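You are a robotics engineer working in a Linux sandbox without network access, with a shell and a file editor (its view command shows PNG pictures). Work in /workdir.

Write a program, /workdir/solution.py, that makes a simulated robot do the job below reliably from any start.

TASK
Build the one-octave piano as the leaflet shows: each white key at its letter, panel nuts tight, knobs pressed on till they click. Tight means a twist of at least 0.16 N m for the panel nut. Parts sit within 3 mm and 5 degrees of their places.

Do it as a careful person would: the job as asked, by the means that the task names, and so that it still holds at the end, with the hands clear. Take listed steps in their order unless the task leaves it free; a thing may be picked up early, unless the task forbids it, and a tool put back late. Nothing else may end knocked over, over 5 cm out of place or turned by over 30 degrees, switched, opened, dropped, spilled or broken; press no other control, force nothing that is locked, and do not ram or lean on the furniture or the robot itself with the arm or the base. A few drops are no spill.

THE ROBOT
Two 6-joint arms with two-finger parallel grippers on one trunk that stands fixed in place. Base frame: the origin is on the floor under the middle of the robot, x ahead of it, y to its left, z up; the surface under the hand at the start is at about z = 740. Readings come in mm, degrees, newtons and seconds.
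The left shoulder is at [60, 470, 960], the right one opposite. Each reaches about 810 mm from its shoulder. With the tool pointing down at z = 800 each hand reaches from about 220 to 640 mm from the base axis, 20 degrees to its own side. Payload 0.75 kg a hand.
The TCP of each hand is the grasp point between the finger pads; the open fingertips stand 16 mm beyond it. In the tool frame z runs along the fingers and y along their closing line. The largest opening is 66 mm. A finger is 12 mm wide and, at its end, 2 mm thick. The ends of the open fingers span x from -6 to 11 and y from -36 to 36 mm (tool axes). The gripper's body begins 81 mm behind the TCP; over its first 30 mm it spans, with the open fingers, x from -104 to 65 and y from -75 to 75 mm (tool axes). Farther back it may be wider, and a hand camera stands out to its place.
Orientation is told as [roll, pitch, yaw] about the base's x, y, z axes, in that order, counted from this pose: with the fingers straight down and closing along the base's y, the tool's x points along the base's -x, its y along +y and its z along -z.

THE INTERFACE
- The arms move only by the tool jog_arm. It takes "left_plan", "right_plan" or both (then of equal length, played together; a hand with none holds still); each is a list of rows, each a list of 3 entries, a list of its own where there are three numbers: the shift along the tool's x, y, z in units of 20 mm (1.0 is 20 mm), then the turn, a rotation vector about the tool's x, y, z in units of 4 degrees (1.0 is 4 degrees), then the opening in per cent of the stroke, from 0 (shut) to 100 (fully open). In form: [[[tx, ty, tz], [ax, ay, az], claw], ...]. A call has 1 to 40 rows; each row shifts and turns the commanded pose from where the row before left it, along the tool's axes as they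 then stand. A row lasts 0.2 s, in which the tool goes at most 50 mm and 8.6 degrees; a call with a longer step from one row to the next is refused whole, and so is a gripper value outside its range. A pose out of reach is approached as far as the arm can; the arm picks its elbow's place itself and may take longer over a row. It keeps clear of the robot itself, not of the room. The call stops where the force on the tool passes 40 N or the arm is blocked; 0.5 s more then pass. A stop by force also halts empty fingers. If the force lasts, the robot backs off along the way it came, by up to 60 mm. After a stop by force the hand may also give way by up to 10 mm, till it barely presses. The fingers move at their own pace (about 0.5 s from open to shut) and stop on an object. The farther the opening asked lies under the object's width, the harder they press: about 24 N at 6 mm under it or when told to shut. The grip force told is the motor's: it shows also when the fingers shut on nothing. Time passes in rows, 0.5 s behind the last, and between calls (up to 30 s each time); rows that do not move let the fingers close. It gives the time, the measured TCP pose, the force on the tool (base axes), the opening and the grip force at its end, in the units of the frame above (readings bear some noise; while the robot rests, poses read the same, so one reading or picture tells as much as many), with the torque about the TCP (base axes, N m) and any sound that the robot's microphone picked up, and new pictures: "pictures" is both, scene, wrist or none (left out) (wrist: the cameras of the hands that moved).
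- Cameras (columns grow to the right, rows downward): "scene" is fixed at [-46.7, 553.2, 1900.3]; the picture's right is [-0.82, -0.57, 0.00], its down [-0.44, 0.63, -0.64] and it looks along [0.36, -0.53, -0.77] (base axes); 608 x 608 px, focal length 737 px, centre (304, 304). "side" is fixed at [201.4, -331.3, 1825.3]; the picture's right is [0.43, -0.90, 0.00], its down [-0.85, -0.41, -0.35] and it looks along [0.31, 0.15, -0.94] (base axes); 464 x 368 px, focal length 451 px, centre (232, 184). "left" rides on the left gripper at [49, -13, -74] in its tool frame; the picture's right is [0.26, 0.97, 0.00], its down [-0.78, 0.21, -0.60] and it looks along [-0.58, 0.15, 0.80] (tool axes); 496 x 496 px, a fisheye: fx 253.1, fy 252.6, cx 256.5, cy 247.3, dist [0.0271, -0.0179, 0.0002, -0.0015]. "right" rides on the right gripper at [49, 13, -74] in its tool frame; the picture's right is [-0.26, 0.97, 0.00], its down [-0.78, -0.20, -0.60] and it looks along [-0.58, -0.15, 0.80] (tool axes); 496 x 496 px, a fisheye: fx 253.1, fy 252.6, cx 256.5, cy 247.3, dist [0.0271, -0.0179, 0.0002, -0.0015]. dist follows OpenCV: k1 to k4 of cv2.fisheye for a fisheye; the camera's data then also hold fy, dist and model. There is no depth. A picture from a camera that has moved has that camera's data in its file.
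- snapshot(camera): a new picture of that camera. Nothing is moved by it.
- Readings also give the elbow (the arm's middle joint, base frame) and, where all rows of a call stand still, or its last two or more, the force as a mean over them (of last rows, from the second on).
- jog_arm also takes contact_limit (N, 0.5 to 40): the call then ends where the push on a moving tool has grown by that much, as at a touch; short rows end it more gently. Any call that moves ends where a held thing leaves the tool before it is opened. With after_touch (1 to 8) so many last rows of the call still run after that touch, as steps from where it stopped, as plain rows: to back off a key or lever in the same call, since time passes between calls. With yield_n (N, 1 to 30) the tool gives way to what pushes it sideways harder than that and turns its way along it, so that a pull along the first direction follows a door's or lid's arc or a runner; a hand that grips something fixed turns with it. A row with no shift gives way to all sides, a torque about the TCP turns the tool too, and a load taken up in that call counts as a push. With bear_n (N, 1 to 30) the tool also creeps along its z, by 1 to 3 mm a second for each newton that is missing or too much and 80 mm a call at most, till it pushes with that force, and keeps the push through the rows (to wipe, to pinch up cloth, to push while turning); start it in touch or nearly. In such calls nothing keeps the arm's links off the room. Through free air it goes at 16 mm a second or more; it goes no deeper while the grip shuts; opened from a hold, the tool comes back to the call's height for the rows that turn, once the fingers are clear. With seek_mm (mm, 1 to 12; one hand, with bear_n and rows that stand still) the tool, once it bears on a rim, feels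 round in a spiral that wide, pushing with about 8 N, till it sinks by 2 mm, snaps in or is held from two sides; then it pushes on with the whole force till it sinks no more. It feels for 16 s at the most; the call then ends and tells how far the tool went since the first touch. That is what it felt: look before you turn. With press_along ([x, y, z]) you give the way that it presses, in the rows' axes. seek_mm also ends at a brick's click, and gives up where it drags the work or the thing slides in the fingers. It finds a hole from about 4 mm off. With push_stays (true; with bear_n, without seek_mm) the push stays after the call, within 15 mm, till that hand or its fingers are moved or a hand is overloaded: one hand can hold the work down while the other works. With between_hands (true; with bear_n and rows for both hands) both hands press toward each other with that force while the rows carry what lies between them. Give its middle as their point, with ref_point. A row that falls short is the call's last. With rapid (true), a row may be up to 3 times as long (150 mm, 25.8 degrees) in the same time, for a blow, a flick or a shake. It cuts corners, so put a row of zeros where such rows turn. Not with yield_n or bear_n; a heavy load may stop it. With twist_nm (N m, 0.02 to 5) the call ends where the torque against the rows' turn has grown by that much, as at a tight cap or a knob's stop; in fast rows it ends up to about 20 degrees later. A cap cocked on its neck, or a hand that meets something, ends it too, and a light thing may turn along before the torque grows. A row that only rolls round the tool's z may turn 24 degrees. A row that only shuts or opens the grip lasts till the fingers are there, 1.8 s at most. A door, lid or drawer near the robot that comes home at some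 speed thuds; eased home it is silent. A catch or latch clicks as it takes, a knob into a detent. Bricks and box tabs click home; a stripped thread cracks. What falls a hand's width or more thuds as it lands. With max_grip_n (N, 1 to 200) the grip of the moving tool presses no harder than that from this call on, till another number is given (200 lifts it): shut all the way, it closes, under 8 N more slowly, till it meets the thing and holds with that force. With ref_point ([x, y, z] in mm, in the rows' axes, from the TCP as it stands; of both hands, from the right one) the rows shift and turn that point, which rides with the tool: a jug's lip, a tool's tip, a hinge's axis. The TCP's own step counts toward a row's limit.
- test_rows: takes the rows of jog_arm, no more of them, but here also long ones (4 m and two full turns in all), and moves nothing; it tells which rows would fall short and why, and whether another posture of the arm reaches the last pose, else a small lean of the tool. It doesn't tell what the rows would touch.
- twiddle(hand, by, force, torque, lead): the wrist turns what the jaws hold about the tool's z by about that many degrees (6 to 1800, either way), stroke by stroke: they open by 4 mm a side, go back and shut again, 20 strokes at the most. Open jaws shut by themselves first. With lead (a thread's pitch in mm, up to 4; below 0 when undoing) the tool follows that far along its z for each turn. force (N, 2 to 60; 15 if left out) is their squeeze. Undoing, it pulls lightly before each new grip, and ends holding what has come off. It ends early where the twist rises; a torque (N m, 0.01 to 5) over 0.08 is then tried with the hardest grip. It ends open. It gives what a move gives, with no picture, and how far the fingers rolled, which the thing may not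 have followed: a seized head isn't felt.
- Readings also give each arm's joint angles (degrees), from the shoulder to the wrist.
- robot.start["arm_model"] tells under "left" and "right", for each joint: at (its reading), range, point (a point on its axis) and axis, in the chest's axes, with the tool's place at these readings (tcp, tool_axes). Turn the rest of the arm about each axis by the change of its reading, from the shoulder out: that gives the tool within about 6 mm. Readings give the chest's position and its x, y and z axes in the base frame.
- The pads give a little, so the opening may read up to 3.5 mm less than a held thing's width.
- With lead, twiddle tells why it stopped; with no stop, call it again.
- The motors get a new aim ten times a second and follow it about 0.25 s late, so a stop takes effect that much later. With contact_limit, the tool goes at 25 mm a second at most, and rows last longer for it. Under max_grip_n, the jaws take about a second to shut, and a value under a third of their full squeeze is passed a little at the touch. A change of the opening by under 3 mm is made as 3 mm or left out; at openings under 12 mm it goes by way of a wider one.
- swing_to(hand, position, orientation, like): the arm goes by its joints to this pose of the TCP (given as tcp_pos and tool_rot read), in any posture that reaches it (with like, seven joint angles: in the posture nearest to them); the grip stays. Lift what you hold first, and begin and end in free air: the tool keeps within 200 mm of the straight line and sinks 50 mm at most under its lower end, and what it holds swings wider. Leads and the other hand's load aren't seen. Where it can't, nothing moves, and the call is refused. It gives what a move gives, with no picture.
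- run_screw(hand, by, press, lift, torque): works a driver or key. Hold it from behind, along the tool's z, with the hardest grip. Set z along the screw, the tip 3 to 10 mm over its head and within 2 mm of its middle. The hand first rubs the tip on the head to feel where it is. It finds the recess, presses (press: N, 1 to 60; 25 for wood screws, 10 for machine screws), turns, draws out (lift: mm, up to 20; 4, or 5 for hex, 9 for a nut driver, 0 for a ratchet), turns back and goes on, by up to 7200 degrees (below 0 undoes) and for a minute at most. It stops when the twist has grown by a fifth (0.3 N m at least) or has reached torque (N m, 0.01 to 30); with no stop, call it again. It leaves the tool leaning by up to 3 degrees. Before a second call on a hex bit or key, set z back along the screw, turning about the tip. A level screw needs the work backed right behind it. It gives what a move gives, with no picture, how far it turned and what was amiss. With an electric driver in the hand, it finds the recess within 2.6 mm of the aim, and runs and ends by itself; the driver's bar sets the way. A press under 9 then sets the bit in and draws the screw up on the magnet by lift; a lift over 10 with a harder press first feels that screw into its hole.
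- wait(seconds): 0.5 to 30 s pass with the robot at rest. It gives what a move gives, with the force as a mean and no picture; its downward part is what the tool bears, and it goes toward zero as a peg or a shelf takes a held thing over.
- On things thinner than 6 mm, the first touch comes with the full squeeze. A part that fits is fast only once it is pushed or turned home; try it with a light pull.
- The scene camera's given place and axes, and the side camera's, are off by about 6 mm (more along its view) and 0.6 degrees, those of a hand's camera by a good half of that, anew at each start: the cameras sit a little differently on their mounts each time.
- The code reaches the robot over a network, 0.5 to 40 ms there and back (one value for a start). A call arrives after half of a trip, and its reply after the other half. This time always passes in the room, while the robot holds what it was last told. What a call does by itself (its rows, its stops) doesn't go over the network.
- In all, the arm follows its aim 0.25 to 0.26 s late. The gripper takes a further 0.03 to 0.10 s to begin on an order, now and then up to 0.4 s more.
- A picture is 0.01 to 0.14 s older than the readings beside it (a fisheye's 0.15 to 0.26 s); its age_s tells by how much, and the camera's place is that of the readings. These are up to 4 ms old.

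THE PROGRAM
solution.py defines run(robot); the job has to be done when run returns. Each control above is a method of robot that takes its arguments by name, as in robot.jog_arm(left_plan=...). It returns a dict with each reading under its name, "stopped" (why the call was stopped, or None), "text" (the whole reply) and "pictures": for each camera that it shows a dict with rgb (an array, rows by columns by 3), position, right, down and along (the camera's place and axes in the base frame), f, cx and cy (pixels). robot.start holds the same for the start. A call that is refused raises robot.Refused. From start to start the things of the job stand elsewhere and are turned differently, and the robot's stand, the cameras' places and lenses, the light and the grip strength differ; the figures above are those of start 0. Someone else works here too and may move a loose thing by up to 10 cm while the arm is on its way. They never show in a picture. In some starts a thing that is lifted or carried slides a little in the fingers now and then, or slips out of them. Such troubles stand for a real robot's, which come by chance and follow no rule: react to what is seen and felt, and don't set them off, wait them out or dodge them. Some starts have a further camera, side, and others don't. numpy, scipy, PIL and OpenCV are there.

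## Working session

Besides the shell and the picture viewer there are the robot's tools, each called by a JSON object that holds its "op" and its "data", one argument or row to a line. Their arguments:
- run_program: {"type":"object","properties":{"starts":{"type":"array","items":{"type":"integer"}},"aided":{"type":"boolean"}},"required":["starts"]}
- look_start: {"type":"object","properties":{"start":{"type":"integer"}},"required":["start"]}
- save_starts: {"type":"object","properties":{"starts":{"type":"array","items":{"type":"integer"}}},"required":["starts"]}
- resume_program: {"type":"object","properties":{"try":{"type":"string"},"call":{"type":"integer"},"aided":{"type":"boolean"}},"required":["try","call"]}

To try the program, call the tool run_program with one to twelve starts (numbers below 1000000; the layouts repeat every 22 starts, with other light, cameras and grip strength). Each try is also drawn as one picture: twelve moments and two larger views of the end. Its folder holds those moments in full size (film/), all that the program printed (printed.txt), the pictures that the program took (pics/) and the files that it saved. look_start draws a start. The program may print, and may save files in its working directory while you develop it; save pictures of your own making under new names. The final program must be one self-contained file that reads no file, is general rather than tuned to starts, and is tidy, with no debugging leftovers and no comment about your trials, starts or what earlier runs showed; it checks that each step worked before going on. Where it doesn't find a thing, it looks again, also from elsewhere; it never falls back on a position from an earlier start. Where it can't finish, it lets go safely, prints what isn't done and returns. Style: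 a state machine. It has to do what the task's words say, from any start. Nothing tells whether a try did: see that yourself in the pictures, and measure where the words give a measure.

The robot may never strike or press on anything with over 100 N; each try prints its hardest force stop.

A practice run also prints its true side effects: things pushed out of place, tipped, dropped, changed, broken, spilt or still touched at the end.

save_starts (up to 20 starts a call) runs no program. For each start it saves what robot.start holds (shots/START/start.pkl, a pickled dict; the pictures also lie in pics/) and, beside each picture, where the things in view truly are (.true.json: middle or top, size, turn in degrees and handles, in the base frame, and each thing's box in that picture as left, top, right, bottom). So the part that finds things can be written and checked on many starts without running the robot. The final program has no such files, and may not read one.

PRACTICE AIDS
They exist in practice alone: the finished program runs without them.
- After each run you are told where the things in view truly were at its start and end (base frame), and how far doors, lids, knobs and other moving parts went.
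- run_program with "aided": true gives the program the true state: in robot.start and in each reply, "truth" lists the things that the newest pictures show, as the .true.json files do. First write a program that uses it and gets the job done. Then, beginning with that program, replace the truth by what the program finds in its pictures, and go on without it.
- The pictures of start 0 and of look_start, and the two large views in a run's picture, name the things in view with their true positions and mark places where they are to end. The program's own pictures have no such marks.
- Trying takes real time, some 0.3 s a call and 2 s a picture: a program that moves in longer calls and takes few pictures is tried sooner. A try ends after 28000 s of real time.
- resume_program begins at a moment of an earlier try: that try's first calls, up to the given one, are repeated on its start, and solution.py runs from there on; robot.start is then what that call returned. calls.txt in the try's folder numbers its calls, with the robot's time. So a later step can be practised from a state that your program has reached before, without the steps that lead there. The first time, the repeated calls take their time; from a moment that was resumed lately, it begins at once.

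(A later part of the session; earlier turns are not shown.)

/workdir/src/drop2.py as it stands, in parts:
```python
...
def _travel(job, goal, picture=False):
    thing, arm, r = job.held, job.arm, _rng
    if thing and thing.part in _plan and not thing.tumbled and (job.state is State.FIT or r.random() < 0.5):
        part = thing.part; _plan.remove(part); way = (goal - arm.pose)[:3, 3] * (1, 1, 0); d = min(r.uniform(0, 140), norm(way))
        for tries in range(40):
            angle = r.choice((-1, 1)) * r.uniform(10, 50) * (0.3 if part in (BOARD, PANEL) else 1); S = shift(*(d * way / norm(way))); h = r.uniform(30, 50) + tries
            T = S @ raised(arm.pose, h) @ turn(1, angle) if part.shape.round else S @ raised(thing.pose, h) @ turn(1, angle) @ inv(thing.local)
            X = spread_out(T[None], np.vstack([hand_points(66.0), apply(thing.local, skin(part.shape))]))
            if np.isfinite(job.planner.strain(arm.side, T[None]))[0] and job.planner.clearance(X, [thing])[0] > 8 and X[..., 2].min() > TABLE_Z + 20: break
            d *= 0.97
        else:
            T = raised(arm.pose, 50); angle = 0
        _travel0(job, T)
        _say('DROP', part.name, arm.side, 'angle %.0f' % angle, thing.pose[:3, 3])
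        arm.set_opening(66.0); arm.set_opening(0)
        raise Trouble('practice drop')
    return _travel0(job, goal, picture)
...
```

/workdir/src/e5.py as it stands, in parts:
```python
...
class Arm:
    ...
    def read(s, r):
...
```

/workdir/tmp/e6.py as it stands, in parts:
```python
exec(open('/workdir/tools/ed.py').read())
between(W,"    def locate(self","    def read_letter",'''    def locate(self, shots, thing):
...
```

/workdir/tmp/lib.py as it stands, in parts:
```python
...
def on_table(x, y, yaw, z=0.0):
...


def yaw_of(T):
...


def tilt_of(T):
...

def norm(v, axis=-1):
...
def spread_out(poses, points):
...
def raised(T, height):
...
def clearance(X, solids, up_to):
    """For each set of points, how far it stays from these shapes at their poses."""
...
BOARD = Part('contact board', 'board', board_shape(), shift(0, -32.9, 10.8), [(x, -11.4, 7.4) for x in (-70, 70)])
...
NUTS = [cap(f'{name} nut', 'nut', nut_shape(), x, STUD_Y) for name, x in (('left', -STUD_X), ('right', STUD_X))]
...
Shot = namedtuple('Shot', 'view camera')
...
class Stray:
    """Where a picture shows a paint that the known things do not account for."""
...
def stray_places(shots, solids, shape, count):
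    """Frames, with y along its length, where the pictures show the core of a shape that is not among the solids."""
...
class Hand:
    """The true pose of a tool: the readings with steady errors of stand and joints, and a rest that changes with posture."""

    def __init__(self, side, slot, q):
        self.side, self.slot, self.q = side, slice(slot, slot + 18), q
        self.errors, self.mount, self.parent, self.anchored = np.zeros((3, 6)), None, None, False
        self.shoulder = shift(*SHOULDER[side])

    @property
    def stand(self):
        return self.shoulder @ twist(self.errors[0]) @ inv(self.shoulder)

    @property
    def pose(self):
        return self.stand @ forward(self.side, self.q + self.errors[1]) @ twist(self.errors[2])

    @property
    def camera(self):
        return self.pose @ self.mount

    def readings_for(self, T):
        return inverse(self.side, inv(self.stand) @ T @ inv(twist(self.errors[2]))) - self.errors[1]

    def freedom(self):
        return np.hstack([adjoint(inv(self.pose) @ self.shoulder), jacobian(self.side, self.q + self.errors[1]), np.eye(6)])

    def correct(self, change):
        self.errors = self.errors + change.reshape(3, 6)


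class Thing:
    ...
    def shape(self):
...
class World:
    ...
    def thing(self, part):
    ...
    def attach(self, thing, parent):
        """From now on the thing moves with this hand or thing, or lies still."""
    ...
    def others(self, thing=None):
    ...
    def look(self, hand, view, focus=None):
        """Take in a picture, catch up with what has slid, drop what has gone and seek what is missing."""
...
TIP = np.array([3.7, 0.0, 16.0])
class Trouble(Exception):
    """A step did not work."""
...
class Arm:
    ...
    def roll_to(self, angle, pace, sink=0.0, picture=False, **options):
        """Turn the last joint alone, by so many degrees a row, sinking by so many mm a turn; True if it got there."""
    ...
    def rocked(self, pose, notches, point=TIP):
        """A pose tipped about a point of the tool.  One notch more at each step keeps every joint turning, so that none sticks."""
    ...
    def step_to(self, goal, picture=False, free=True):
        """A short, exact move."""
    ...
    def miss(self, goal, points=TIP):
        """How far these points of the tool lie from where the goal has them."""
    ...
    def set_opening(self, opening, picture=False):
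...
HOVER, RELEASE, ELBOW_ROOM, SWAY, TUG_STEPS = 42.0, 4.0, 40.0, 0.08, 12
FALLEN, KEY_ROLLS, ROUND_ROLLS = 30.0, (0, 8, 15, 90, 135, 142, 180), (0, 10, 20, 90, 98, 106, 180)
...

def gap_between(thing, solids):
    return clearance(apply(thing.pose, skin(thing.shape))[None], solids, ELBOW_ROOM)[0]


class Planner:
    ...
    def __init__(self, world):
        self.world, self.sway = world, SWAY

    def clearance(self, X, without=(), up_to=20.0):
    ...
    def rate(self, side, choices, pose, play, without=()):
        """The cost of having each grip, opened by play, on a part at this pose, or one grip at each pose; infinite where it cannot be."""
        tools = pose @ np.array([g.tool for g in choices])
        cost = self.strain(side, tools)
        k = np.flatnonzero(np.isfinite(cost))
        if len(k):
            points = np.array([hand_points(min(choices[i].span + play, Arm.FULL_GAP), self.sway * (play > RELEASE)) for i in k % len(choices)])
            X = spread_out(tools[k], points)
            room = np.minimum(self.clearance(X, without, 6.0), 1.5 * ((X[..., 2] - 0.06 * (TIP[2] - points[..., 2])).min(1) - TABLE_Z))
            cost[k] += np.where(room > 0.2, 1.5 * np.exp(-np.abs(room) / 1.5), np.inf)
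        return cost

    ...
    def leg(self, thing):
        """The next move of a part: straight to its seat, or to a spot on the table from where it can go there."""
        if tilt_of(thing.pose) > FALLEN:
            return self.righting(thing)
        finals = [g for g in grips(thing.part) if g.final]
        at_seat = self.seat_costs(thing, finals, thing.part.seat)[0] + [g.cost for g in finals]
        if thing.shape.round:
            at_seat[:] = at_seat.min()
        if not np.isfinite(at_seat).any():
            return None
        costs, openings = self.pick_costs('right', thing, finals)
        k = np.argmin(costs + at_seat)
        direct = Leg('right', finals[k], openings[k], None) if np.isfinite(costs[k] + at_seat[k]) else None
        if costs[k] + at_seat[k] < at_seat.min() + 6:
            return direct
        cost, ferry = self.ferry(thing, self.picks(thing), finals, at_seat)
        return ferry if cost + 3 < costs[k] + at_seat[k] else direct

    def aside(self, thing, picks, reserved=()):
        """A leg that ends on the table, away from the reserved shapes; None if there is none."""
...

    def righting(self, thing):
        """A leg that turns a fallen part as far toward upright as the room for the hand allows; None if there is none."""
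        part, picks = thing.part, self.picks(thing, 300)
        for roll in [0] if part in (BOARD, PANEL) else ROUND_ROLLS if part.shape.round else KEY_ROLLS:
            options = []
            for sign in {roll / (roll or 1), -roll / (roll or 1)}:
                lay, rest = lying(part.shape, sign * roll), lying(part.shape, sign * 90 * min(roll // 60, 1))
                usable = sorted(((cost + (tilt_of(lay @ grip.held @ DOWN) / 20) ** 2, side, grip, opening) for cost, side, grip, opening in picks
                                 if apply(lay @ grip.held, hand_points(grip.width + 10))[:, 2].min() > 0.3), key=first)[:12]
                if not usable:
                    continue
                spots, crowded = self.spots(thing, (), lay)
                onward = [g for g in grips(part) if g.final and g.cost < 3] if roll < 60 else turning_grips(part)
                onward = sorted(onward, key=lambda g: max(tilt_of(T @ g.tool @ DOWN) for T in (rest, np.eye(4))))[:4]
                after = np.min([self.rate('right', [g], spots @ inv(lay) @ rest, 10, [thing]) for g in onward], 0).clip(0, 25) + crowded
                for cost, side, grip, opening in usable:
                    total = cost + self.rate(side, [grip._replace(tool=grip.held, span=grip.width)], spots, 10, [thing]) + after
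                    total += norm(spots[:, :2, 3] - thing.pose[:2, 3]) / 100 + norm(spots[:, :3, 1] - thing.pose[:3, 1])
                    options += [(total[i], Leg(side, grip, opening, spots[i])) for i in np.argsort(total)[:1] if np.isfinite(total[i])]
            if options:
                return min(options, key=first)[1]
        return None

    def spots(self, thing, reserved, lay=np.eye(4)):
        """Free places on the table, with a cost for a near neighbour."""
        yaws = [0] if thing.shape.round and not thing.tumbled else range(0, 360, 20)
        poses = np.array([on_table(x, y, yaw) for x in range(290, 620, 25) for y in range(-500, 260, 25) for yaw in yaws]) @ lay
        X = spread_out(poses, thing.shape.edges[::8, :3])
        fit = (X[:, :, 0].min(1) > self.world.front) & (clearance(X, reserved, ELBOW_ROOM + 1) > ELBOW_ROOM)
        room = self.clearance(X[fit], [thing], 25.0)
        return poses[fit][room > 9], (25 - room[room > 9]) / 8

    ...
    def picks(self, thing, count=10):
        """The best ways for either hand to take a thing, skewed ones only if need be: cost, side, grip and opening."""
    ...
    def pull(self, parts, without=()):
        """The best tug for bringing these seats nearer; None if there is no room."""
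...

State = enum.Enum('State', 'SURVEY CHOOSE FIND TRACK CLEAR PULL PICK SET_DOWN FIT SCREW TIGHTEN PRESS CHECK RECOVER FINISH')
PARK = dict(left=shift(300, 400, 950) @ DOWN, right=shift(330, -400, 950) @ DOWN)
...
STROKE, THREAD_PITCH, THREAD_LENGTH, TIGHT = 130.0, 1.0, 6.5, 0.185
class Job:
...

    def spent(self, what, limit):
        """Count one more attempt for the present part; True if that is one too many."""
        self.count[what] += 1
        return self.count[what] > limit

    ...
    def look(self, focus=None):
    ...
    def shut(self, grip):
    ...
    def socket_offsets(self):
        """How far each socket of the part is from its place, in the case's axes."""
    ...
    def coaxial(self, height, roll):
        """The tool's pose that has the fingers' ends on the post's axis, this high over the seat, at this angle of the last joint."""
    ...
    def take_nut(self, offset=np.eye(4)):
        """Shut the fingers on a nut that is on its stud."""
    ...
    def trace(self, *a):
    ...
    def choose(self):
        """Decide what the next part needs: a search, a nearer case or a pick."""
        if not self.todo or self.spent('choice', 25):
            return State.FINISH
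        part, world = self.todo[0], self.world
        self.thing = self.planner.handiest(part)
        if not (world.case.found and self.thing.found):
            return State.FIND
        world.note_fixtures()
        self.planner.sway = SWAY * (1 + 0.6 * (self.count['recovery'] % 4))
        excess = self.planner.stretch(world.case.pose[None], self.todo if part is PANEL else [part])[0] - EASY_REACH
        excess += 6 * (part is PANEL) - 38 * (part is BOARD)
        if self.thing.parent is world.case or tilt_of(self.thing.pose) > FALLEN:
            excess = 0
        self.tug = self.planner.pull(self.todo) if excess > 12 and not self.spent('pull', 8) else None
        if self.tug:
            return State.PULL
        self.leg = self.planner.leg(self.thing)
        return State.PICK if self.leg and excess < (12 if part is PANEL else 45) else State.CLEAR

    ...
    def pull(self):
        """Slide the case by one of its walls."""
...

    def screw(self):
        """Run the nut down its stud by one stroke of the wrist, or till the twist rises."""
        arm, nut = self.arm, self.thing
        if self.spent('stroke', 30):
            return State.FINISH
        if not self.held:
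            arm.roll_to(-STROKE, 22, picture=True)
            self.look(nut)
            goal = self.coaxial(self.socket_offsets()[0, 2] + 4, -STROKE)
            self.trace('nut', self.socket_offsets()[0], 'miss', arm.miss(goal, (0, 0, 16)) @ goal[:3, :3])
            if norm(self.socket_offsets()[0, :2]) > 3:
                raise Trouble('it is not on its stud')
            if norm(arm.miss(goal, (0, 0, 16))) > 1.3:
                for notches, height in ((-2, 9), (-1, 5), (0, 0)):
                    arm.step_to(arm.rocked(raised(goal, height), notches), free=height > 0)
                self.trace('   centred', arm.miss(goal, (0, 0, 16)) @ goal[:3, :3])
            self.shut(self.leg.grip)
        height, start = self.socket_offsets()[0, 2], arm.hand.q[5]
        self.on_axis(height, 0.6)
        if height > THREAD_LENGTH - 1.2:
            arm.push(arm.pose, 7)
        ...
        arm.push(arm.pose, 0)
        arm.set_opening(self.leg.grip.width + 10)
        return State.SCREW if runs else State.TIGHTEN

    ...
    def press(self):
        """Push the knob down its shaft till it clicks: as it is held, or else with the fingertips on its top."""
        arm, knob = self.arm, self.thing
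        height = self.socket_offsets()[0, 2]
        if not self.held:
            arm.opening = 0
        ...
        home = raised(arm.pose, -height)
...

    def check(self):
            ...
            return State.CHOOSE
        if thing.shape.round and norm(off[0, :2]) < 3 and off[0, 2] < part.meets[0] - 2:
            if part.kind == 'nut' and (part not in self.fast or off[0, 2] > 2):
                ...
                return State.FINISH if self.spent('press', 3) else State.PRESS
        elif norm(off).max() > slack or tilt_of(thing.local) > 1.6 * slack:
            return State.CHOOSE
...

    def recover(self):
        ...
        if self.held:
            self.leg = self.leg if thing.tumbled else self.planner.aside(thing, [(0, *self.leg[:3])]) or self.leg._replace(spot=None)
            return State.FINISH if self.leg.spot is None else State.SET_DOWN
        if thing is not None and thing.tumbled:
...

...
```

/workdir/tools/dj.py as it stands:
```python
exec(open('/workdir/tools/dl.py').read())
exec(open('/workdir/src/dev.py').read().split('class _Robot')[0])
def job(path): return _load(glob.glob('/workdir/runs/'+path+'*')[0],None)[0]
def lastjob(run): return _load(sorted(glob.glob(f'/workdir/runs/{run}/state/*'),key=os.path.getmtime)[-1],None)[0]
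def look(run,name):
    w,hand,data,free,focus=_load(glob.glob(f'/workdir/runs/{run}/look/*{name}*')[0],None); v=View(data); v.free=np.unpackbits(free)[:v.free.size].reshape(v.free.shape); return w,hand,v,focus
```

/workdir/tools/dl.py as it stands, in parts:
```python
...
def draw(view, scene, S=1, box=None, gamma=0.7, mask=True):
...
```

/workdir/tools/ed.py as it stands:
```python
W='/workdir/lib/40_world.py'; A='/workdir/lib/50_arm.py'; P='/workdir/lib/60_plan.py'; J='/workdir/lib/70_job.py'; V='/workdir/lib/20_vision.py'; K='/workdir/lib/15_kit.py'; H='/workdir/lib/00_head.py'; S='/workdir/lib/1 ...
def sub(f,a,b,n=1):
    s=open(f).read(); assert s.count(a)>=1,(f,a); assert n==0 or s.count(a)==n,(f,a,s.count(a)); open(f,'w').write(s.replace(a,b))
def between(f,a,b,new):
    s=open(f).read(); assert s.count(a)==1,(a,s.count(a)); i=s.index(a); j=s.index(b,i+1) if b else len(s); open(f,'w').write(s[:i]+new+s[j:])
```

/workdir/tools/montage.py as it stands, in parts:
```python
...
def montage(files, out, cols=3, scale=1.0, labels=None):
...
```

```bash
cd /workdir; cp -r lib old/lib_036; cat > tmp/e.py <<'E'
exec(open('/workdir/tools/ed.py').read())
sub(J,"PICK SET_DOWN FIT SCREW","PICK SET_DOWN FIT RETAKE SCREW")
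sub(J,'''    def spent(self, what, limit):''','''    @property
    def on_post(self):
        """True if the part is a nut or knob that is on its stud or shaft."""
        off = self.socket_offsets()[0]
        return self.thing.shape.round and self.thing.parent is self.world.case and norm(off[:2]) < 3 and off[2] < self.thing.part.meets[0] - 2

    def spent(self, what, limit):''')
sub(J,'''        if self.thing.parent is world.case or tilt_of(self.thing.pose) > FALLEN:
            excess = 0
        self.tug = self.planner.pull(self.todo) if excess > 12 and not self.spent('pull', 8) else None
        if self.tug:
            return State.PULL
''','''        if (self.thing.parent is world.case and not self.on_post) or tilt_of(self.thing.pose) > FALLEN:
            excess = 0
        self.tug = self.planner.pull(self.todo) if excess > 12 and not self.spent('pull', 8) else None
        if self.tug:
            return State.PULL
        if self.on_post:
            return State.RETAKE if part in NUTS else State.PRESS
''')
between(J,"    def screw(self):","        height, start = self.socket_offsets()[0, 2], arm.hand.q[5]",'''    def retake(self):
        """Take hold again of a nut that is on its stud but not tight."""
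        self.take_nut()
        self.world.attach(self.thing, self.arm.hand)
        return State.SCREW

    def screw(self):
        """Run the nut down its stud by one stroke of the wrist, or till the twist rises."""
        arm, nut = self.arm, self.thing
        if self.spent('stroke', 40):
            return State.FINISH
        if not self.held:
            arm.roll_to(-STROKE, 22, picture=True)
            self.look(nut)
            goal = self.coaxial(self.socket_offsets()[0, 2] + 4, -STROKE)
            self.trace('nut', self.socket_offsets()[0], 'miss', arm.miss(goal, (0, 0, 16)) @ goal[:3, :3])
            if not self.on_post or self.world.case.agreement < 0.25:
                raise Trouble('it is not where it was')
            for tolerance in (1.3, 1.7, 2.0, 2.3, 2.6):
                if norm(arm.miss(goal, (0, 0, TIP[2]))) < tolerance:
                    break
                for notches, height in ((-2, 9), (-1, 5), (0, 0)):
                    arm.step_to(arm.rocked(raised(goal, height), notches), free=height > 0)
                self.trace('   centred', arm.miss(goal, (0, 0, 16)) @ goal[:3, :3])
            else:
                raise Trouble('the fingers did not get down round it')
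            self.shut(self.leg.grip)
''')
sub(J,'''        arm.set_opening(self.leg.grip.width + 10)
        return State.SCREW if runs''','''        arm.set_opening(self.leg.grip.width + 24)
        return State.SCREW if runs''')
between(J,"        if thing.shape.round and norm(off[0, :2]) < 3 and off[0, 2] < part.meets[0] - 2:","        elif norm(off).max() > slack",'''        if self.on_post:
            if part.kind == 'nut' and off[0, 2] > 2:
                self.fast.discard(part)
            if part not in self.fast:
                return State.CHOOSE
''')
sub(J,'''        arm, knob = self.arm, self.thing
        height = self.socket_offsets()[0, 2]
''','''        arm, knob, height = self.arm, self.thing, self.socket_offsets()[0, 2]
        if self.spent('press', 4):
            return State.FINISH
''')
# planner: body core, shunned spots
sub(P,'''def gap_between(thing, solids):''','''BALL = 25.0
BODY_BALLS = np.array([*itertools.product(np.linspace(-84, 45, 7), np.linspace(-55, 55, 6), [-101]), (0, 0, -65), (0, 0, -150), (0, 0, -190)])


def gap_between(thing, solids):''')
sub(P,'''            cost[k] += np.where(room > 0.2''','''            room = np.minimum(room, self.clearance(spread_out(tools[k], BODY_BALLS), without, BALL + 6) - BALL)
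            cost[k] += np.where(room > 0.2''')
E
python tmp/e.py; grep -n "hand_points" lib/*.py | cut -c1-120; cat tools/p1.py tools/rp.py
```

```text
lib/60_plan.py:109:def hand_points(gap, sway=0.0):
lib/60_plan.py:152:            points = np.array([hand_points(min(choices[i].span + play, Arm.FULL_GAP), self.sway * (pl
lib/60_plan.py:232:                                 if apply(lay @ grip.held, hand_points(grip.width + 10))[:, 2].min() 
lib/60_plan.py:369:        free = self.clearance(spread_out(poses, hand_points(gap)), [WALL, LEAFLET_STAND]) > 9
lib/60_plan.py:374:        start, points = self.world.hands[side].pose, hand_points(gap)
exec(open('/workdir/tools/lay.py').read().split("if __name__")[0])
WALLS={1:-686,2:-642,4:-644,7:-696,12:-634,17:-642}
def make(s,rng):
    w=World({sd:inverse(sd,shift(300,SHOULDER[sd][1]*.9,1000)@DOWN) for sd in SHOULDER})
    for part,T in tworld(s): w.put(w.thing(part),T,[.1]*6)
    ymin=min(t.pose[1,3] for t in w.things if t.found)
    w.fixtures[WALL]=on_table(500,WALLS.get(s,min(-620,ymin-65)),0); w.note_fixtures()
    P=Planner(w)
    for p in LEAFLET:
        while not w.thing(p).found:
            x,y=rng.uniform(350,570),(rng.uniform(-540,-340) if p.kind!='green' else rng.uniform(150,280))
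            T=on_table(x,y,-90)
            if P.clearance(apply(T,skin(p.shape))[None],(),40.)[0]>28: w.put(w.thing(p),T,[.1]*6)
    return w
def lean(g): return round(math.degrees(math.asin(np.clip(g.held[2,0],-1,1))))*-1
def sim(s):
    rng=np.random.default_rng(s); w=make(s,rng); j=Job.__new__(Job); j.world=w; P=j.planner=Planner(w); j.todo=list(LEAFLET); j.count=Counter(); j.look_at=lambda *a:None
    out=[]; t0=time.process_time(); st=State.CHOOSE
    while j.todo:
        if st in (State.CHOOSE,State.CLEAR):
            if st is State.CLEAR: out.append('CLEAR')
            st=getattr(j,st.name.lower())()
        elif st is State.PULL:
            n=min(len(j.tug.poses),TUG_STEPS); T=j.tug.poses[n-1]; w.case.local=T@twist(np.r_[rng.normal(size=2)*3,0,0,0,rng.normal()*2]); out.append('pull%d'%(6*n)); st=State.CHOOSE
        elif st is State.PICK:
            t,leg=j.thing,j.leg; name=t.part.name.replace('black key ','b').replace('wide key C','W').replace('key ','').replace('contact ','').replace('top ','').replace(' knob','').replace(' nut','N')
            if leg.spot is None:
                out.append('%s%s(%.0f)'%(name,':%d'%lean(leg.grip) if lean(leg.grip) else '',P.stretch(w.case.pose[None],[t.part])[0])); t.parent,t.local=w.case,t.part.seat; j.todo.pop(0); j.count.clear()
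            else: out.append(name+'>'+leg.side[0]+'s'*(leg.grip.span!=leg.grip.width)); t.local=leg.spot
            st=State.CHOOSE
        else: out.append('\n  ** %s %s'%(st.name,j.todo[0].name)); break
    print(s,'%.0fs'%(time.process_time()-t0),' '.join(out),flush=True)
if __name__=='__main__':
    for s in map(int,sys.argv[1:]): sim(s)
"""plan the righting of the located drops, step by step"""
exec(open('/workdir/tools/dr.py').read())
L=pickle.load(open('/workdir/tmp/lo.pkl','rb'))
def one(i):
    w,t,sh=drop(i); T=L[i]; w.settle(w.hands['right'],t,T); pl=Planner(w); s='%d %s'%(i,t.part.name[:9]); t0=time.process_time()
    if not t.tumbled: return None
    for n in range(5):
        leg=pl.leg(t); s+=' | tilt %.0f @%s'%(tilt_of(t.pose),t.pose[:2,3].round())
        if leg is None: s+=' NONE picks %d'%len(pl.picks(t)); break
        tool=t.pose@leg.grip.tool
        s+=' %s pick %.0f w%.0f/%.0f'%(leg.side[0],tilt_of(tool@DOWN),leg.grip.width,leg.grip.span)
        if leg.spot is None: s+=' seat'; break
        r=math.degrees(math.atan2(-leg.spot[2,0],leg.spot[2,2])); s+=' put %.0f roll %.0f'%(tilt_of(leg.spot@leg.grip.held@DOWN),r)
        rest=0 if abs(r)<60 else 180 if abs(r)>170 else math.copysign(90,r)
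        w.settle(w.hands['right'],t,leg.spot@inv(lying(t.shape,r))@lying(t.shape,rest))
        if not t.tumbled: s+=' up @%s'%t.pose[:2,3].round(); break
    return s+' %.0fs'%(time.process_time()-t0)
import multiprocessing as mp
with mp.Pool(2) as p:
    for s in p.imap(one,[int(a) for a in sys.argv[1:]] or [i for i in range(len(DROPS)) if i!=46]):
        if s: print(re.sub(r'\.(?=[ \]])|(?<= ) +','',s))
```

```bash
cd /workdir; cat > tmp/e.py <<'E'
exec(open('/workdir/tools/ed.py').read())
sub(J,'''            self.leg = self.leg if thing.tumbled else self.planner.aside(thing, [(0, *self.leg[:3])]) or self.leg._replace(spot=None)
''','''            self.planner.shunned += [] if self.leg.spot is None else [self.leg.spot[:2, 3]]
            self.leg = (self.planner.righting if thing.tumbled else self.planner.aside)(thing, [(0, *self.leg[:3])]) or self.leg
''')
sub(P,"self.world, self.sway = world, SWAY","self.world, self.sway, self.shunned = world, SWAY, []")
sub(P,"            return self.righting(thing)","            return self.righting(thing, self.picks(thing, 300))")
sub(P,"def righting(self, thing):","def righting(self, thing, picks):")
sub(P,"        part, picks = thing.part, self.picks(thing, 300)\n","        part = thing.part\n")
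sub(P,'''        poses = np.array([on_table(x, y, yaw) for x in range(290, 620, 25) for y in range(-500, 260, 25) for yaw in yaws]) @ lay
''','''        places = [p for p in itertools.product(range(290, 620, 25), range(-500, 260, 25)) if all(norm(p - bad) > 40 for bad in self.shunned)]
        poses = np.array([on_table(*place, yaw) for place in places for yaw in yaws]) @ lay
''')
E
python tmp/e.py; cat tools/dl.py | head -30; cat tools/v.py; python tools/lg.py 036_start15 0 130 'DROP|TRACK|located|TROUBLE|FINISH|RECOVER|PLAN|PICK|SET_D' | cut -c1-200 | tail -14
```

```text
import glob, pickle, sys, time, json, os
os.environ.setdefault('OPENBLAS_NUM_THREADS','1')
_src=''.join(open(f).read() for f in sorted(glob.glob('/workdir/lib/*.py')))
open('/workdir/tmp/lib.py','w').write(_src)
exec(compile(_src,'/workdir/tmp/lib.py','exec'))
np.set_printoptions(suppress=True,linewidth=220,precision=2)
sys.path.insert(0,'/workdir/tools')
from montage import montage
def truth(start):
    T={}
    for f in sorted(glob.glob(f'/workdir/shots/{start%22}/pics/*.true.json'),key=lambda f:'scene' not in f):
        for t in json.load(open(f))['things']: T.setdefault((t['name'],tuple(t['centre'])),t)
    return list(T.values())
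def draw(view, scene, S=1, box=None, gamma=0.7, mask=True):
    im=(255*(np.clip(view.rgb[:,:,::-1],0,255)/255)**gamma).astype(np.uint8)
    im=cv2.resize(im,None,fx=S,fy=S,interpolation=cv2.INTER_CUBIC)
    if mask:
        m=cv2.resize(view.free,None,fx=S,fy=S,interpolation=cv2.INTER_NEAREST); cs,_=cv2.findContours(m,cv2.RETR_LIST,cv2.CHAIN_APPROX_NONE); cv2.drawContours(im,cs,-1,(255,120,0),1)
    if scene:
      pr=Probes(view,scene,range(len(scene)),1,4)
      if len(pr.uv):
        sh,w=pr.nearest(np.zeros(len(pr.uv)),3.0); q=w/(pr.strength+1e-9)*(1+(sh/1.8)**2)**2
        for uv,s,w,st in zip(pr.uv,sh,q,pr.strength):
            if st<0.05: continue
            c=(0,255,0) if (w>0.3 and abs(s)<0.6) else (0,255,255) if (w>.3 and abs(s)<1.3) else (0,0,255) if w>0.3 else (255,0,255)
            p=((uv+.5)*S-.5)
            cv2.circle(im,(int(round(p[0]*8)),int(round(p[1]*8))),4 if S<2 else 7,c,-1,cv2.LINE_AA,3)
    if box is not None: im=im[int(box[1]*S):int(box[3]*S),int(box[0]*S):int(box[2]*S)]
    return im
Thing.tumbled=False
exec(open('/workdir/tools/dj.py').read())
# v.py run name[:x0,y0,x1,y1] ...   (plain and overlay)
run=sys.argv[1]; ims=[]; mode=os.environ.get('M','po'); S=float(os.environ.get('S',1))
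for a in sys.argv[2:]:
    n,_,b=a.partition(':'); w,hand,v,f=look(run,n); box=eval(b) if b else None
    if 'o' in mode: w.look(hand,v,f)
    if 'p' in mode: ims.append(draw(v,[],S,box,mask=False))
    if 'o' in mode: ims.append(draw(v,seen_from(hand.camera,w.others()),S,box))
montage(ims,'/workdir/tmp/a.png',max(1,int(1500//ims[0].shape[1])))
97  TROUBLE the right arm was stopped (stopped in row 12 (right hand): the held thing left the tool; the commanded pose is now the measured one)
97 RECOVER key C 
99 TRACK key C 
104  located 1.6 (array([595.0, -319.6, 764.9]), 177.2, 81.9)
104 PICK key C right tip [-4.7 12 9.5] lean -0 head -90 span 13 open 25 [565 -375.]
111 SET_DOWN key C 
116  TROUBLE it did not get down to the table
116 RECOVER key C 
117 SET_DOWN key C 
124  TROUBLE it did not get down to the table
124 RECOVER key C 
125 SET_DOWN key C 
130  TROUBLE it did not get down to the table
130 RECOVER key C 
```

```bash
cd /workdir; cat > tmp/t1.py <<'E'
exec(open('/workdir/tools/dj.py').read())
j=job('036_start15/state/0116_RECOVER'); pl=j.planner; pl.shunned=[]; t=j.thing; leg=j.leg
g=leg.grip._replace(tool=leg.grip.held,span=leg.grip.width)
print('old spot cost',pl.rate(leg.side,[g],leg.spot[None],10,[t]))
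t0=time.time(); l=pl.righting(t,[(0,*leg[:3])]); print(l.spot[:3,3],tilt_of(l.spot),time.time()-t0)
pl.shunned=[l.spot[:2,3]]; l=pl.righting(t,[(0,*leg[:3])]); print(l.spot[:3,3],tilt_of(l.spot),time.time()-t0)
E
python tmp/t1.py; (python tools/p1.py 0 1 2 3 4 5 6 7 8 9 10 > tmp/p1a.txt &) ; python tools/p1.py 11 12 13 14 15 16 17 18 19 20 21 > tmp/p1b.txt; sleep 20; cat tmp/p1a.txt tmp/p1b.txt | cut -c1-330 | sed 's/([0-9]*)//g'
```

```text
old spot cost [inf]
[ 390.  -425.   758.3] 135.0 1.7407171726226807
[ 565.  -400.   758.3] 135.0 3.376765489578247
0 24s board:-15 pull72 pull36 C:10 D:15 E>l E:-5 F>r F:-5 G:-5 A>l A:-10 B:-10 W>l W:-5 pull72 b1:25 b2>l b2:-10 b3>l b3:-10 b4>r b4 b5>l b5:-5 pull54 panel leftN rightN red yellow green>l green
1 19s board pull72 C D:5 E>l E:-5 F>r F:-5 G:-5 A>l A:-5 B:-5 W>r W:-10 b1 b2 b3:-10 b4:20 b5>ls b5:-5 pull36 panel leftN rightN red yellow green>l green
2 19s board pull72 C:5 D:10 E>l E F:-5 G:-5 A>ls A B:-5 W>l W:-5 pull72 b1 b2:20 b3>l b3:5 b4>r b4 b5>ls b5:-5 pull36 panel leftN rightN red yellow green>l green
3 31s pull42 board:-10 pull72 pull36 C:5 D:15 E>l E:-5 F:-10 G:-5 A>l A:10 B:-5 W>ls W:-5 b1>r b1:5 b2>l b2:5 b3>l b3:5 b4>r b4 b5>l b5:10 pull72 pull30 panel:5 leftN rightN red yellow green>l green
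4 26s board:-10 pull72 pull66 C D:10 E>l E:-5 F:5 G:-5 A>l A:-5 B:-5 W>ls W:-15 b1 b2:15 b3>l b3 b4>l b4 b5>l b5 pull54 panel leftN rightN red yellow green>l green
5 38s pull54 board:-5 pull60 C:15 D:15 E>l E F:-15 G A>l A:-5 B:-5 W>l W:5 pull72 b1:25 b2>l b2:5 b3>l b3:5 b4>r b4 b5>l b5:-10 pull18 CLEAR leftN>r pull60 panel leftN rightN red yellow green>l green
6 31s pull42 board:-15 pull72 pull48 C:5 D:20 E>l E:-10 F>r F:-5 G A>l A:-10 B W>l W:15 b1:-5 b2>l b2:10 b3>l b3:10 b4>l b4:10 b5>r b5 pull72 pull48 panel leftN rightN red yellow green>l green
7 20s board pull72 C:5 D:5 E>l E:5 F:-15 G:-5 A>l A B:-5 W>r W:-5 pull72 b1 b2:10 b3:-10 b4>l b4 b5>l b5:-5 CLEAR panel leftN rightN red yellow green>l green
8 18s board pull72 C:5 D:15 E>l E:-5 F:-5 G:-5 A>l A:-5 B:-5 W>l W:-5 b1 b2:15 b3>l b3:5 b4>l b4:5 b5>l b5:5 pull54 panel:5 leftN rightN red yellow green>l green
9 20s board pull72 C:5 D:5 E>l E F:20 G:-5 A>l A:-5 B:-5 W>ls W:-5 b1:25 b2:5 b3>l b3:5 b4>r b4 b5>ls b5 pull72 pull18 panel leftN rightN red yellow green>l green
10 41s pull42 board:-10 pull72 pull30 C:10 D:20 E>l E:-5 F>r F:-5 G A>l A:-10 B:-5 W>l W:-10 pull72 b1:5 b2>l b2:10 b3>l b3:10 b4>r b4 b5>l b5:-10 pull72 pull24 panel leftN rightN red yellow green>l green
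11 28s pull30 board:-15 pull72 pull36 C:5 D:10 E>l E:10 F>r F:-5 G A>l A:-5 B W>l W:10 b1:5 b2:10 b3>l b3:5 b4>l b4 b5>l b5:5 pull72 pull42 panel leftN rightN red yellow green>l green
12 35s pull30 board>r pull36 board:-15 C:-5 pull72 D:-20 E>l E:5 F:-10 G:-10 A>l A:-10 B W>l W:-5 b1>l b1:5 b2>l b2 b3>r b3 b4>r b4 b5>ls b5:5 panel leftN rightN red yellow green>l green
13 20s board pull72 C:-15 D:5 E>l E F:-5 G:-5 A>l A:-5 B:-5 W>l W:10 b1>r b1:5 b2:10 b3>l b3 b4>l b4 b5>l b5 pull72 pull30 panel leftN rightN red yellow green>l green
14 23s board:5 pull72 pull72 C D:10 E>l E:-5 F:-5 G:-5 A>l A:-5 B:5 W>l W:-5 b1:-10 b2:-5 b3>l b3:5 b4>l b4 b5>l b5:5 pull72 panel leftN rightN red yellow green>l green
15 25s board:-15 pull72 pull60 C:15 D>l D E>l E:-5 F>r F:-5 G:-5 A>l A:-5 B:-5 W>ls W:-15 b1:5 b2:-10 b3>l b3:5 b4>l b4:5 b5>l b5:-10 pull72 pull60 panel leftN rightN red yellow green>l green
16 16s board pull72 C:10 D E>l E:-5 F:-5 G:-5 A>l A B:-5 W>r W:-5 b1:5 b2:10 b3:20 b4:-20 b5>l b5:-5 pull72 panel leftN rightN red yellow green>l green
17 41s pull72 CLEAR B>r CLEAR F>r pull54 board:10 C:-5 D:-25 E>l E:-10 F:-5 pull60 G:5 A>l A:-5 B:-5 W>ls W:-5 b1:-10 b2:-5 b3>l b3:-10 b4>l b4:-10 b5>l b5:-5 panel leftN rightN red yellow green>l green
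18 30s pull24 board:-15 C:5 pull72 D>l D:-10 E>l E:-5 F>r F:-5 G:-5 A>l A:-5 B pull36 W>l W:-5 b1 b2>l b2:-10 b3>l b3:5 b4>l b4:5 b5>r b5 panel leftN rightN red yellow green>l green
19 24s board:-15 pull72 pull54 C:5 D:5 E>l E:5 F:-15 G:-5 A>l A:-5 B:-5 W>l W:-15 b1:5 b2:25 b3>l b3:5 b4>r b4 b5>l b5:-10 pull72 pull36 panel leftN rightN red yellow green>l green
20 27s board:-10 pull72 pull66 C:10 D:5 E>l E:-5 F:-5 G:-5 A>l A:-5 B W>l W:10 b1 b2>l b2:-5 b3>l b3:-5 b4>l b4:-5 b5>r b5 pull48 panel leftN rightN red yellow green>l green
21 17s board:-10 pull72 C:5 D:10 E>l E F:-10 G A>ls A:-5 B:-5 W>l W:-10 pull72 b1 b2:10 b3:-5 b4>l b4 b5>l b5 panel leftN rightN red yellow green>l green
```

```bash
cd /workdir; ls runs/036_start21/look | sed -n 18,32p | tr '\n' ' '; ls runs/036_start25/look | sed -n 24,40p | tr '\n' ' '; python tools/lg.py 036_start21 40 58 | cut -c1-220;  python tools/lg.py 036_start25 60 78 | cut -c1-220; cat lib/20_vision.py | sed -n '/^class Stray/,/^def ways_to_lie/p'
```

```text
0035_018.pkl 0036_019.pkl 0040_020.pkl 0051_021.pkl 0052_022.pkl 0053_023.pkl 0054_024.pkl 0055_025.pkl 0056_026.pkl 0057_027.pkl 0058_028.pkl 0061_029.pkl 0062_030.pkl 0063_031.pkl 0064_032.pkl 0067_024.pkl 0068_025.pkl 0071_026.pkl 0072_027.pkl 0073_028.pkl 0074_029.pkl 0075_030.pkl 0076_031.pkl 0077_032.pkl 0078_033.pkl 0081_034.pkl 0082_035.pkl 0083_036.pkl 0084_037.pkl 0085_038.pkl 0086_039.pkl 0087_040.pkl 40 look 0040_020 r 0.2s jump 1.0 case 0.72/138 contact board 0.76/305 
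44  down [0.6 -0.4 -0.7]
46 FIT contact board 
47 DROP contact board right angle 5 [517.8 -129.8 778.3]
49  TROUBLE practice drop
49 RECOVER contact board 
51 look 0051_021 r 0.6s jump 0.6 case 0.63/598 
51 TRACK contact board 
52 look 0052_022 r 0.2s jump 0.4 case 0.58/618 
53 look 0053_023 r 0.2s jump 0.2 case 0.55/609 
54 look 0054_024 r 0.8s jump 0.2 case 0.54/633 
54  located 0 None
55 look 0055_025 r 0.2s jump 0.5 case 0.58/588 
56 look 0056_026 r 0.6s jump 0.4 case 0.61/585 
57 look 0057_027 r 0.9s jump 0.3 case 0.50/551 
57  located 0 None
58 look 0058_028 r 0.2s jump 0.3 case 0.66/348 
61 FIT contact board 
62 DROP contact board right angle 13 [522.2 -145.6 791.1]
64  TROUBLE practice drop
64 RECOVER contact board 
66 look 0066_023 r 0.2s jump 0.3 case 0.58/658 
66 TRACK contact board 
67 look 0067_024 r 0.5s jump 0.3 case 0.54/445 
68 look 0068_025 r 0.7s jump 0.3 case 0.54/501 
71 look 0071_026 r 0.2s jump 0.2 case 0.53/656 
71  located 0 None
72 look 0072_027 r 0.2s jump 0.4 case 0.61/556 
73 look 0073_028 r 0.2s jump 0.4 case 0.51/523 
74 look 0074_029 r 0.7s jump 0.3 case 0.56/558 
74  located 0 None
75 look 0075_030 r 0.2s jump 0.2 case 0.43/191 
76 look 0076_031 r 0.2s jump 0.3 case 0.51/476 
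77 look 0077_032 r 1.1s jump 0.3 case 0.43/332 
77  located 1.1 (array([519.8, -144.5, 762.4]), 3.7, -102.7)
78 look 0078_033 r 0.2s jump 0.4 case 0.56/505 
class Stray:
    """Where a picture shows a paint that the known things do not account for."""

    def __init__(self, shot, solids, paint):
        self.view, self.camera = shot
        uv, scene = np.indices(self.view.size[::-1] // 2)[::-1].transpose(1, 2, 0) * 2.0, seen_from(self.camera, solids)
        self.rays = self.view.rays(uv)
        self.far, thing, face = (v.reshape(uv.shape[:2]) for v in render(scene, self.rays.reshape(-1, 3)))
        colours, row = palette(scene, self.view.up)
        expected, free = tone_of(cv2.GaussianBlur(colours[row[thing] + face], (0, 0), 0.8)), self.view.sees(uv)
        error, gap = tone_of(self.view.colours(uv, 1.0)) - expected, tone_of(0.9 * paint) - expected
        error -= np.median(error[free], 0)
        for _ in range(2):
            usual = free * (norm(error) < 0.2) + 1e-3
            error -= cv2.blur(error * usual[..., None], (41, 41)) / cv2.blur(usual, (41, 41))[..., None]
        self.vote = free * (norm(error) - norm(error - gap)) / (norm(gap) + 0.15)

    def seeds(self, rng):
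        """Points over the table that lie behind such paint."""
        rays = self.rays[self.vote > 0.2] @ self.camera[:3, :3].T
        rays, heights = rng.permutation(rays[rays[:, 2] < -0.65])[:1500], TABLE_Z + np.arange(8, 75, 7) - self.camera[2, 3]
        return (self.camera[:3, 3] + (rays / rays[:, 2:])[:, None] * heights[:, None]).reshape(-1, 3)

    def votes(self, X):
        """What the picture says for a solid of that paint at each point."""
        X = apply(inv(self.camera), X)
        column, row = np.moveaxis(np.clip(self.view.project(X) / 2 + 0.5, 0, len(self.vote) - 1).astype(int), -1, 0)
        return np.where(self.far[row, column] > norm(X), self.vote[row, column], -0.2)


def ways_to_lie(shape):
```

```bash
cd /workdir; cat > tmp/t2.py <<'E'
exec(open('/workdir/tools/dj.py').read())
ims=[]
for run,ns in (('036_start21',('0052_022','0053_023','0054_024')),('036_start25',('0067_024','0068_025','0071_026'))):
    for n in ns:
        w,h,v,f=look(run,n); ims.append(draw(v,[],1,None,mask=False))
montage(ims,'/workdir/tmp/a.png',3)
E
python tmp/t2.py; sed -n '/^def tone_of/,/^$/p;/^def likeness/,/^$/p;/^def fit(/,/^class/p' lib/20_vision.py
```

```text
def fit(shots, shape, T, sigma, others=(), about=np.eye(4)):
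    """Fit one shape to some pictures from the pose T, known to sigma in some frame of it; give pose, agreement and edge count."""
    freedom, start, scatter = adjoint(about) * sigma, T, True
    stiffness = np.linalg.inv(freedom @ freedom.T)
    doubt = 2 * (max(sigma[:3]) + math.radians(max(sigma[3:])) * shape.radius)
    doubt *= max(view.focal[0] / norm((T - camera)[:3, 3]) for view, camera in shots)
    for (scale, reach), finer in zip(STAGES + STAGES[-1:], (14, 5, 0, 0)):
        if doubt < finer:
            continue
        probes = functools.reduce(Probes.__add__, (Probes(view, seen_from(camera, [(shape, T), *others]), [0], scale, reach) for view, camera in shots))
        J, v, prior = probes.slope, np.zeros(6), untwist(inv(start) @ T)
        if len(J) < 4:
            return T, 0.0, 0.0
        if scatter:
            twists = noise = np.random.default_rng(0).normal(size=(3000, 6)) @ freedom.T
            for size in (0.5, 0.25)[:len(shots) - 1]:
                twists = np.repeat(probes.best_of(twists, 30), 100, 0) + size * noise
            v, scatter, reach = probes.best_of(twists, 1)[0], False, 3 * scale
        for spread in spreads(scale, reach):
            found, w = probes.nearest(J @ v, spread)
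            weighted = J.T * w / scale ** 2
            v = np.linalg.solve(weighted @ J + stiffness, weighted @ found - stiffness @ prior)
        T = T @ twist(v)
    return (T, *probes.agreement(J @ v, 0))


def tone_of(rgb):
def tone_of(rgb):
    """Colours on a scale where shadows count little and hue much."""
    """Colours on a scale where shadows count little and hue much."""
    level = np.log(np.maximum(rgb, 0) + 12)
    level = np.log(np.maximum(rgb, 0) + 12)
    return 2.2 * level - 1.6 * level.mean(-1, keepdims=True)
    return 2.2 * level - 1.6 * level.mean(-1, keepdims=True)



def likeness(shot, solids, plane, box):
def likeness(shot, solids, plane, box):
    """How well a picture correlates with these shapes inside a box (x0, x1, y0, y1) of some plane."""
    """How well a picture correlates with these shapes inside a box (x0, x1, y0, y1) of some plane."""
    view, scene = shot.view, seen_from(shot.camera, solids)
    view, scene = shot.view, seen_from(shot.camera, solids)
    X = np.stack(np.broadcast_arrays(np.linspace(box[0], box[1], 36), np.linspace(box[2], box[3], 36)[:, None], 0), -1)
    X = np.stack(np.broadcast_arrays(np.linspace(box[0], box[1], 36), np.linspace(box[2], box[3], 36)[:, None], 0), -1)
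    X = apply(inv(shot.camera) @ plane, X)
    X = apply(inv(shot.camera) @ plane, X)
    uv = view.project(X)
    uv = view.project(X)
    _, thing, face = render(scene, (X / norm(X)[..., None]).reshape(-1, 3))
    _, thing, face = render(scene, (X / norm(X)[..., None]).reshape(-1, 3))
    colours, row = palette(scene, view.up)
    colours, row = palette(scene, view.up)
    pixel = np.maximum(norm(uv[18, 1] - uv[18, 0]), 0.1), np.maximum(norm(uv[1, 18] - uv[0, 18]), 0.1)
    pixel = np.maximum(norm(uv[18, 1] - uv[18, 0]), 0.1), np.maximum(norm(uv[1, 18] - uv[0, 18]), 0.1)
    model = cv2.GaussianBlur(colours[row[thing] + face].reshape(36, 36, 3), (0, 0), 0.9 / pixel[0], sigmaY=0.9 / pixel[1])
    model = cv2.GaussianBlur(colours[row[thing] + face].reshape(36, 36, 3), (0, 0), 0.9 / pixel[0], sigmaY=0.9 / pixel[1])
    ok = view.sees(uv)
    ok = view.sees(uv)
    if ok.mean() < 0.7:
    if ok.mean() < 0.7:
        return 0.0
        return 0.0
    a, b = (c[ok] - c[ok].mean(0) for c in (tone_of(model), tone_of(view.colours(uv, 0.6))))
    a, b = (c[ok] - c[ok].mean(0) for c in (tone_of(model), tone_of(view.colours(uv, 0.6))))
    return (a * b).sum() / math.sqrt((a * a).sum() * (b * b).sum() + 1e-6)
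    return (a * b).sum() / math.sqrt((a * a).sum() * (b * b).sum() + 1e-6)



class TopView:
```

View /workdir/tmp/a.png

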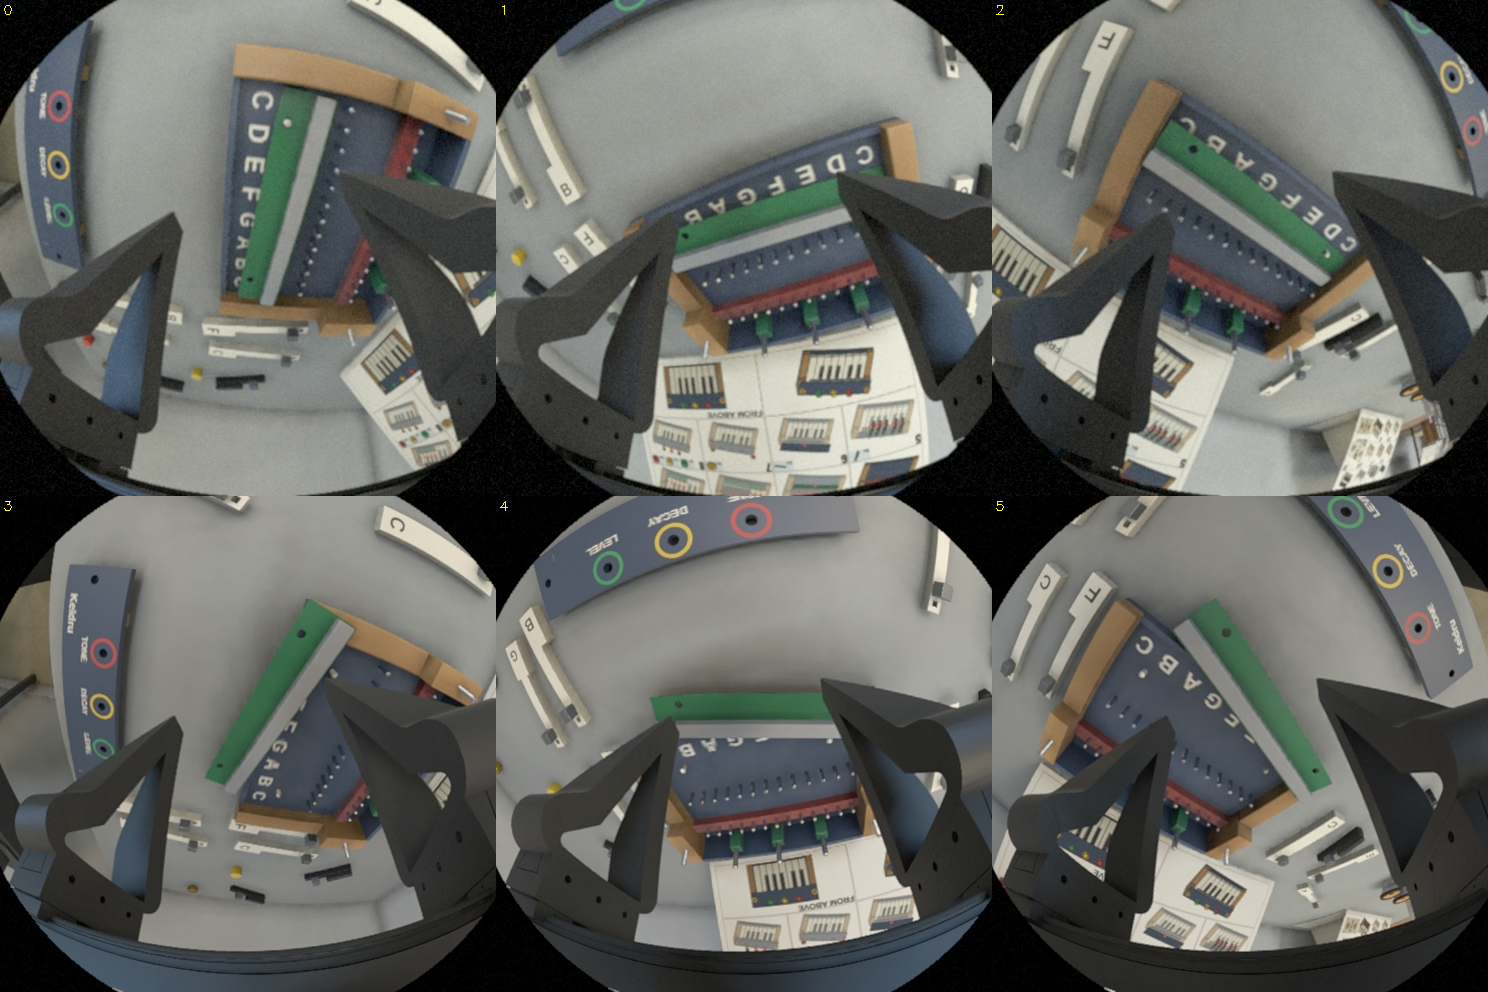

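```bash
cd /workdir; cat > tmp/t3.py <<'E'
exec(open('/workdir/tools/dj.py').read())
def shots_of(run,ns):
    out=[]
    for n in ns:
        w,h,v,f=look(run,n); w.look(h,v,f); out.append(Shot(v,h.camera))
    return w,out
CASES=(('036_start21',('0052_022','0053_023','0054_024')),('036_start25',('0067_024','0068_025','0071_026')),('036_start25',('0075_030','0076_031','0077_032')))
if __name__=='__main__':
  ims=[]
  for run,ns in CASES:
    w,sh=shots_of(run,ns); t=w.thing(BOARD)
    for m,p in stray_places(sh,w.others(t),t.shape,6): print(run,'%.2f'%m,p[:3,3],yaw_of(p),tilt_of(p))
    for s in sh:
        v=Stray(s,w.others(t),t.shape.paints[0]).vote; ims.append(cv2.resize(cv2.cvtColor((127+127*v.clip(-1,1)).astype(np.uint8),cv2.COLOR_GRAY2BGR),None,fx=1.5,fy=1.5))
  montage(ims,'/workdir/tmp/a.png',3)
E
python tmp/t3.py
```

```text
036_start21 0.26 [ 516.5  -136.65  757.88] 95.78450989827236 11.21823168011002
036_start21 -0.08 [ 522.53 -193.54  755.76] 99.63342473213793 0.444185864176271
036_start25 0.48 [ 511.27 -154.8   753.79] -98.2246240886317 5.774359351190324
036_start25 0.35 [ 513.66 -129.76  763.37] -97.93629431039305 6.988938484820169
036_start25 -0.03 [ 533.26 -106.53  753.08] -108.4194128232277 4.17281969666581
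036_start25 0.96 [ 508.21 -147.03  765.76] -99.80025751492606 20.266420147394093
036_start25 0.48 [ 518.99 -126.77  759.84] -108.66453140453264 8.43327615059864
036_start25 -0.13 [ 483.54 -155.05  797.22] 66.51907306048162 13.196228072007207
```

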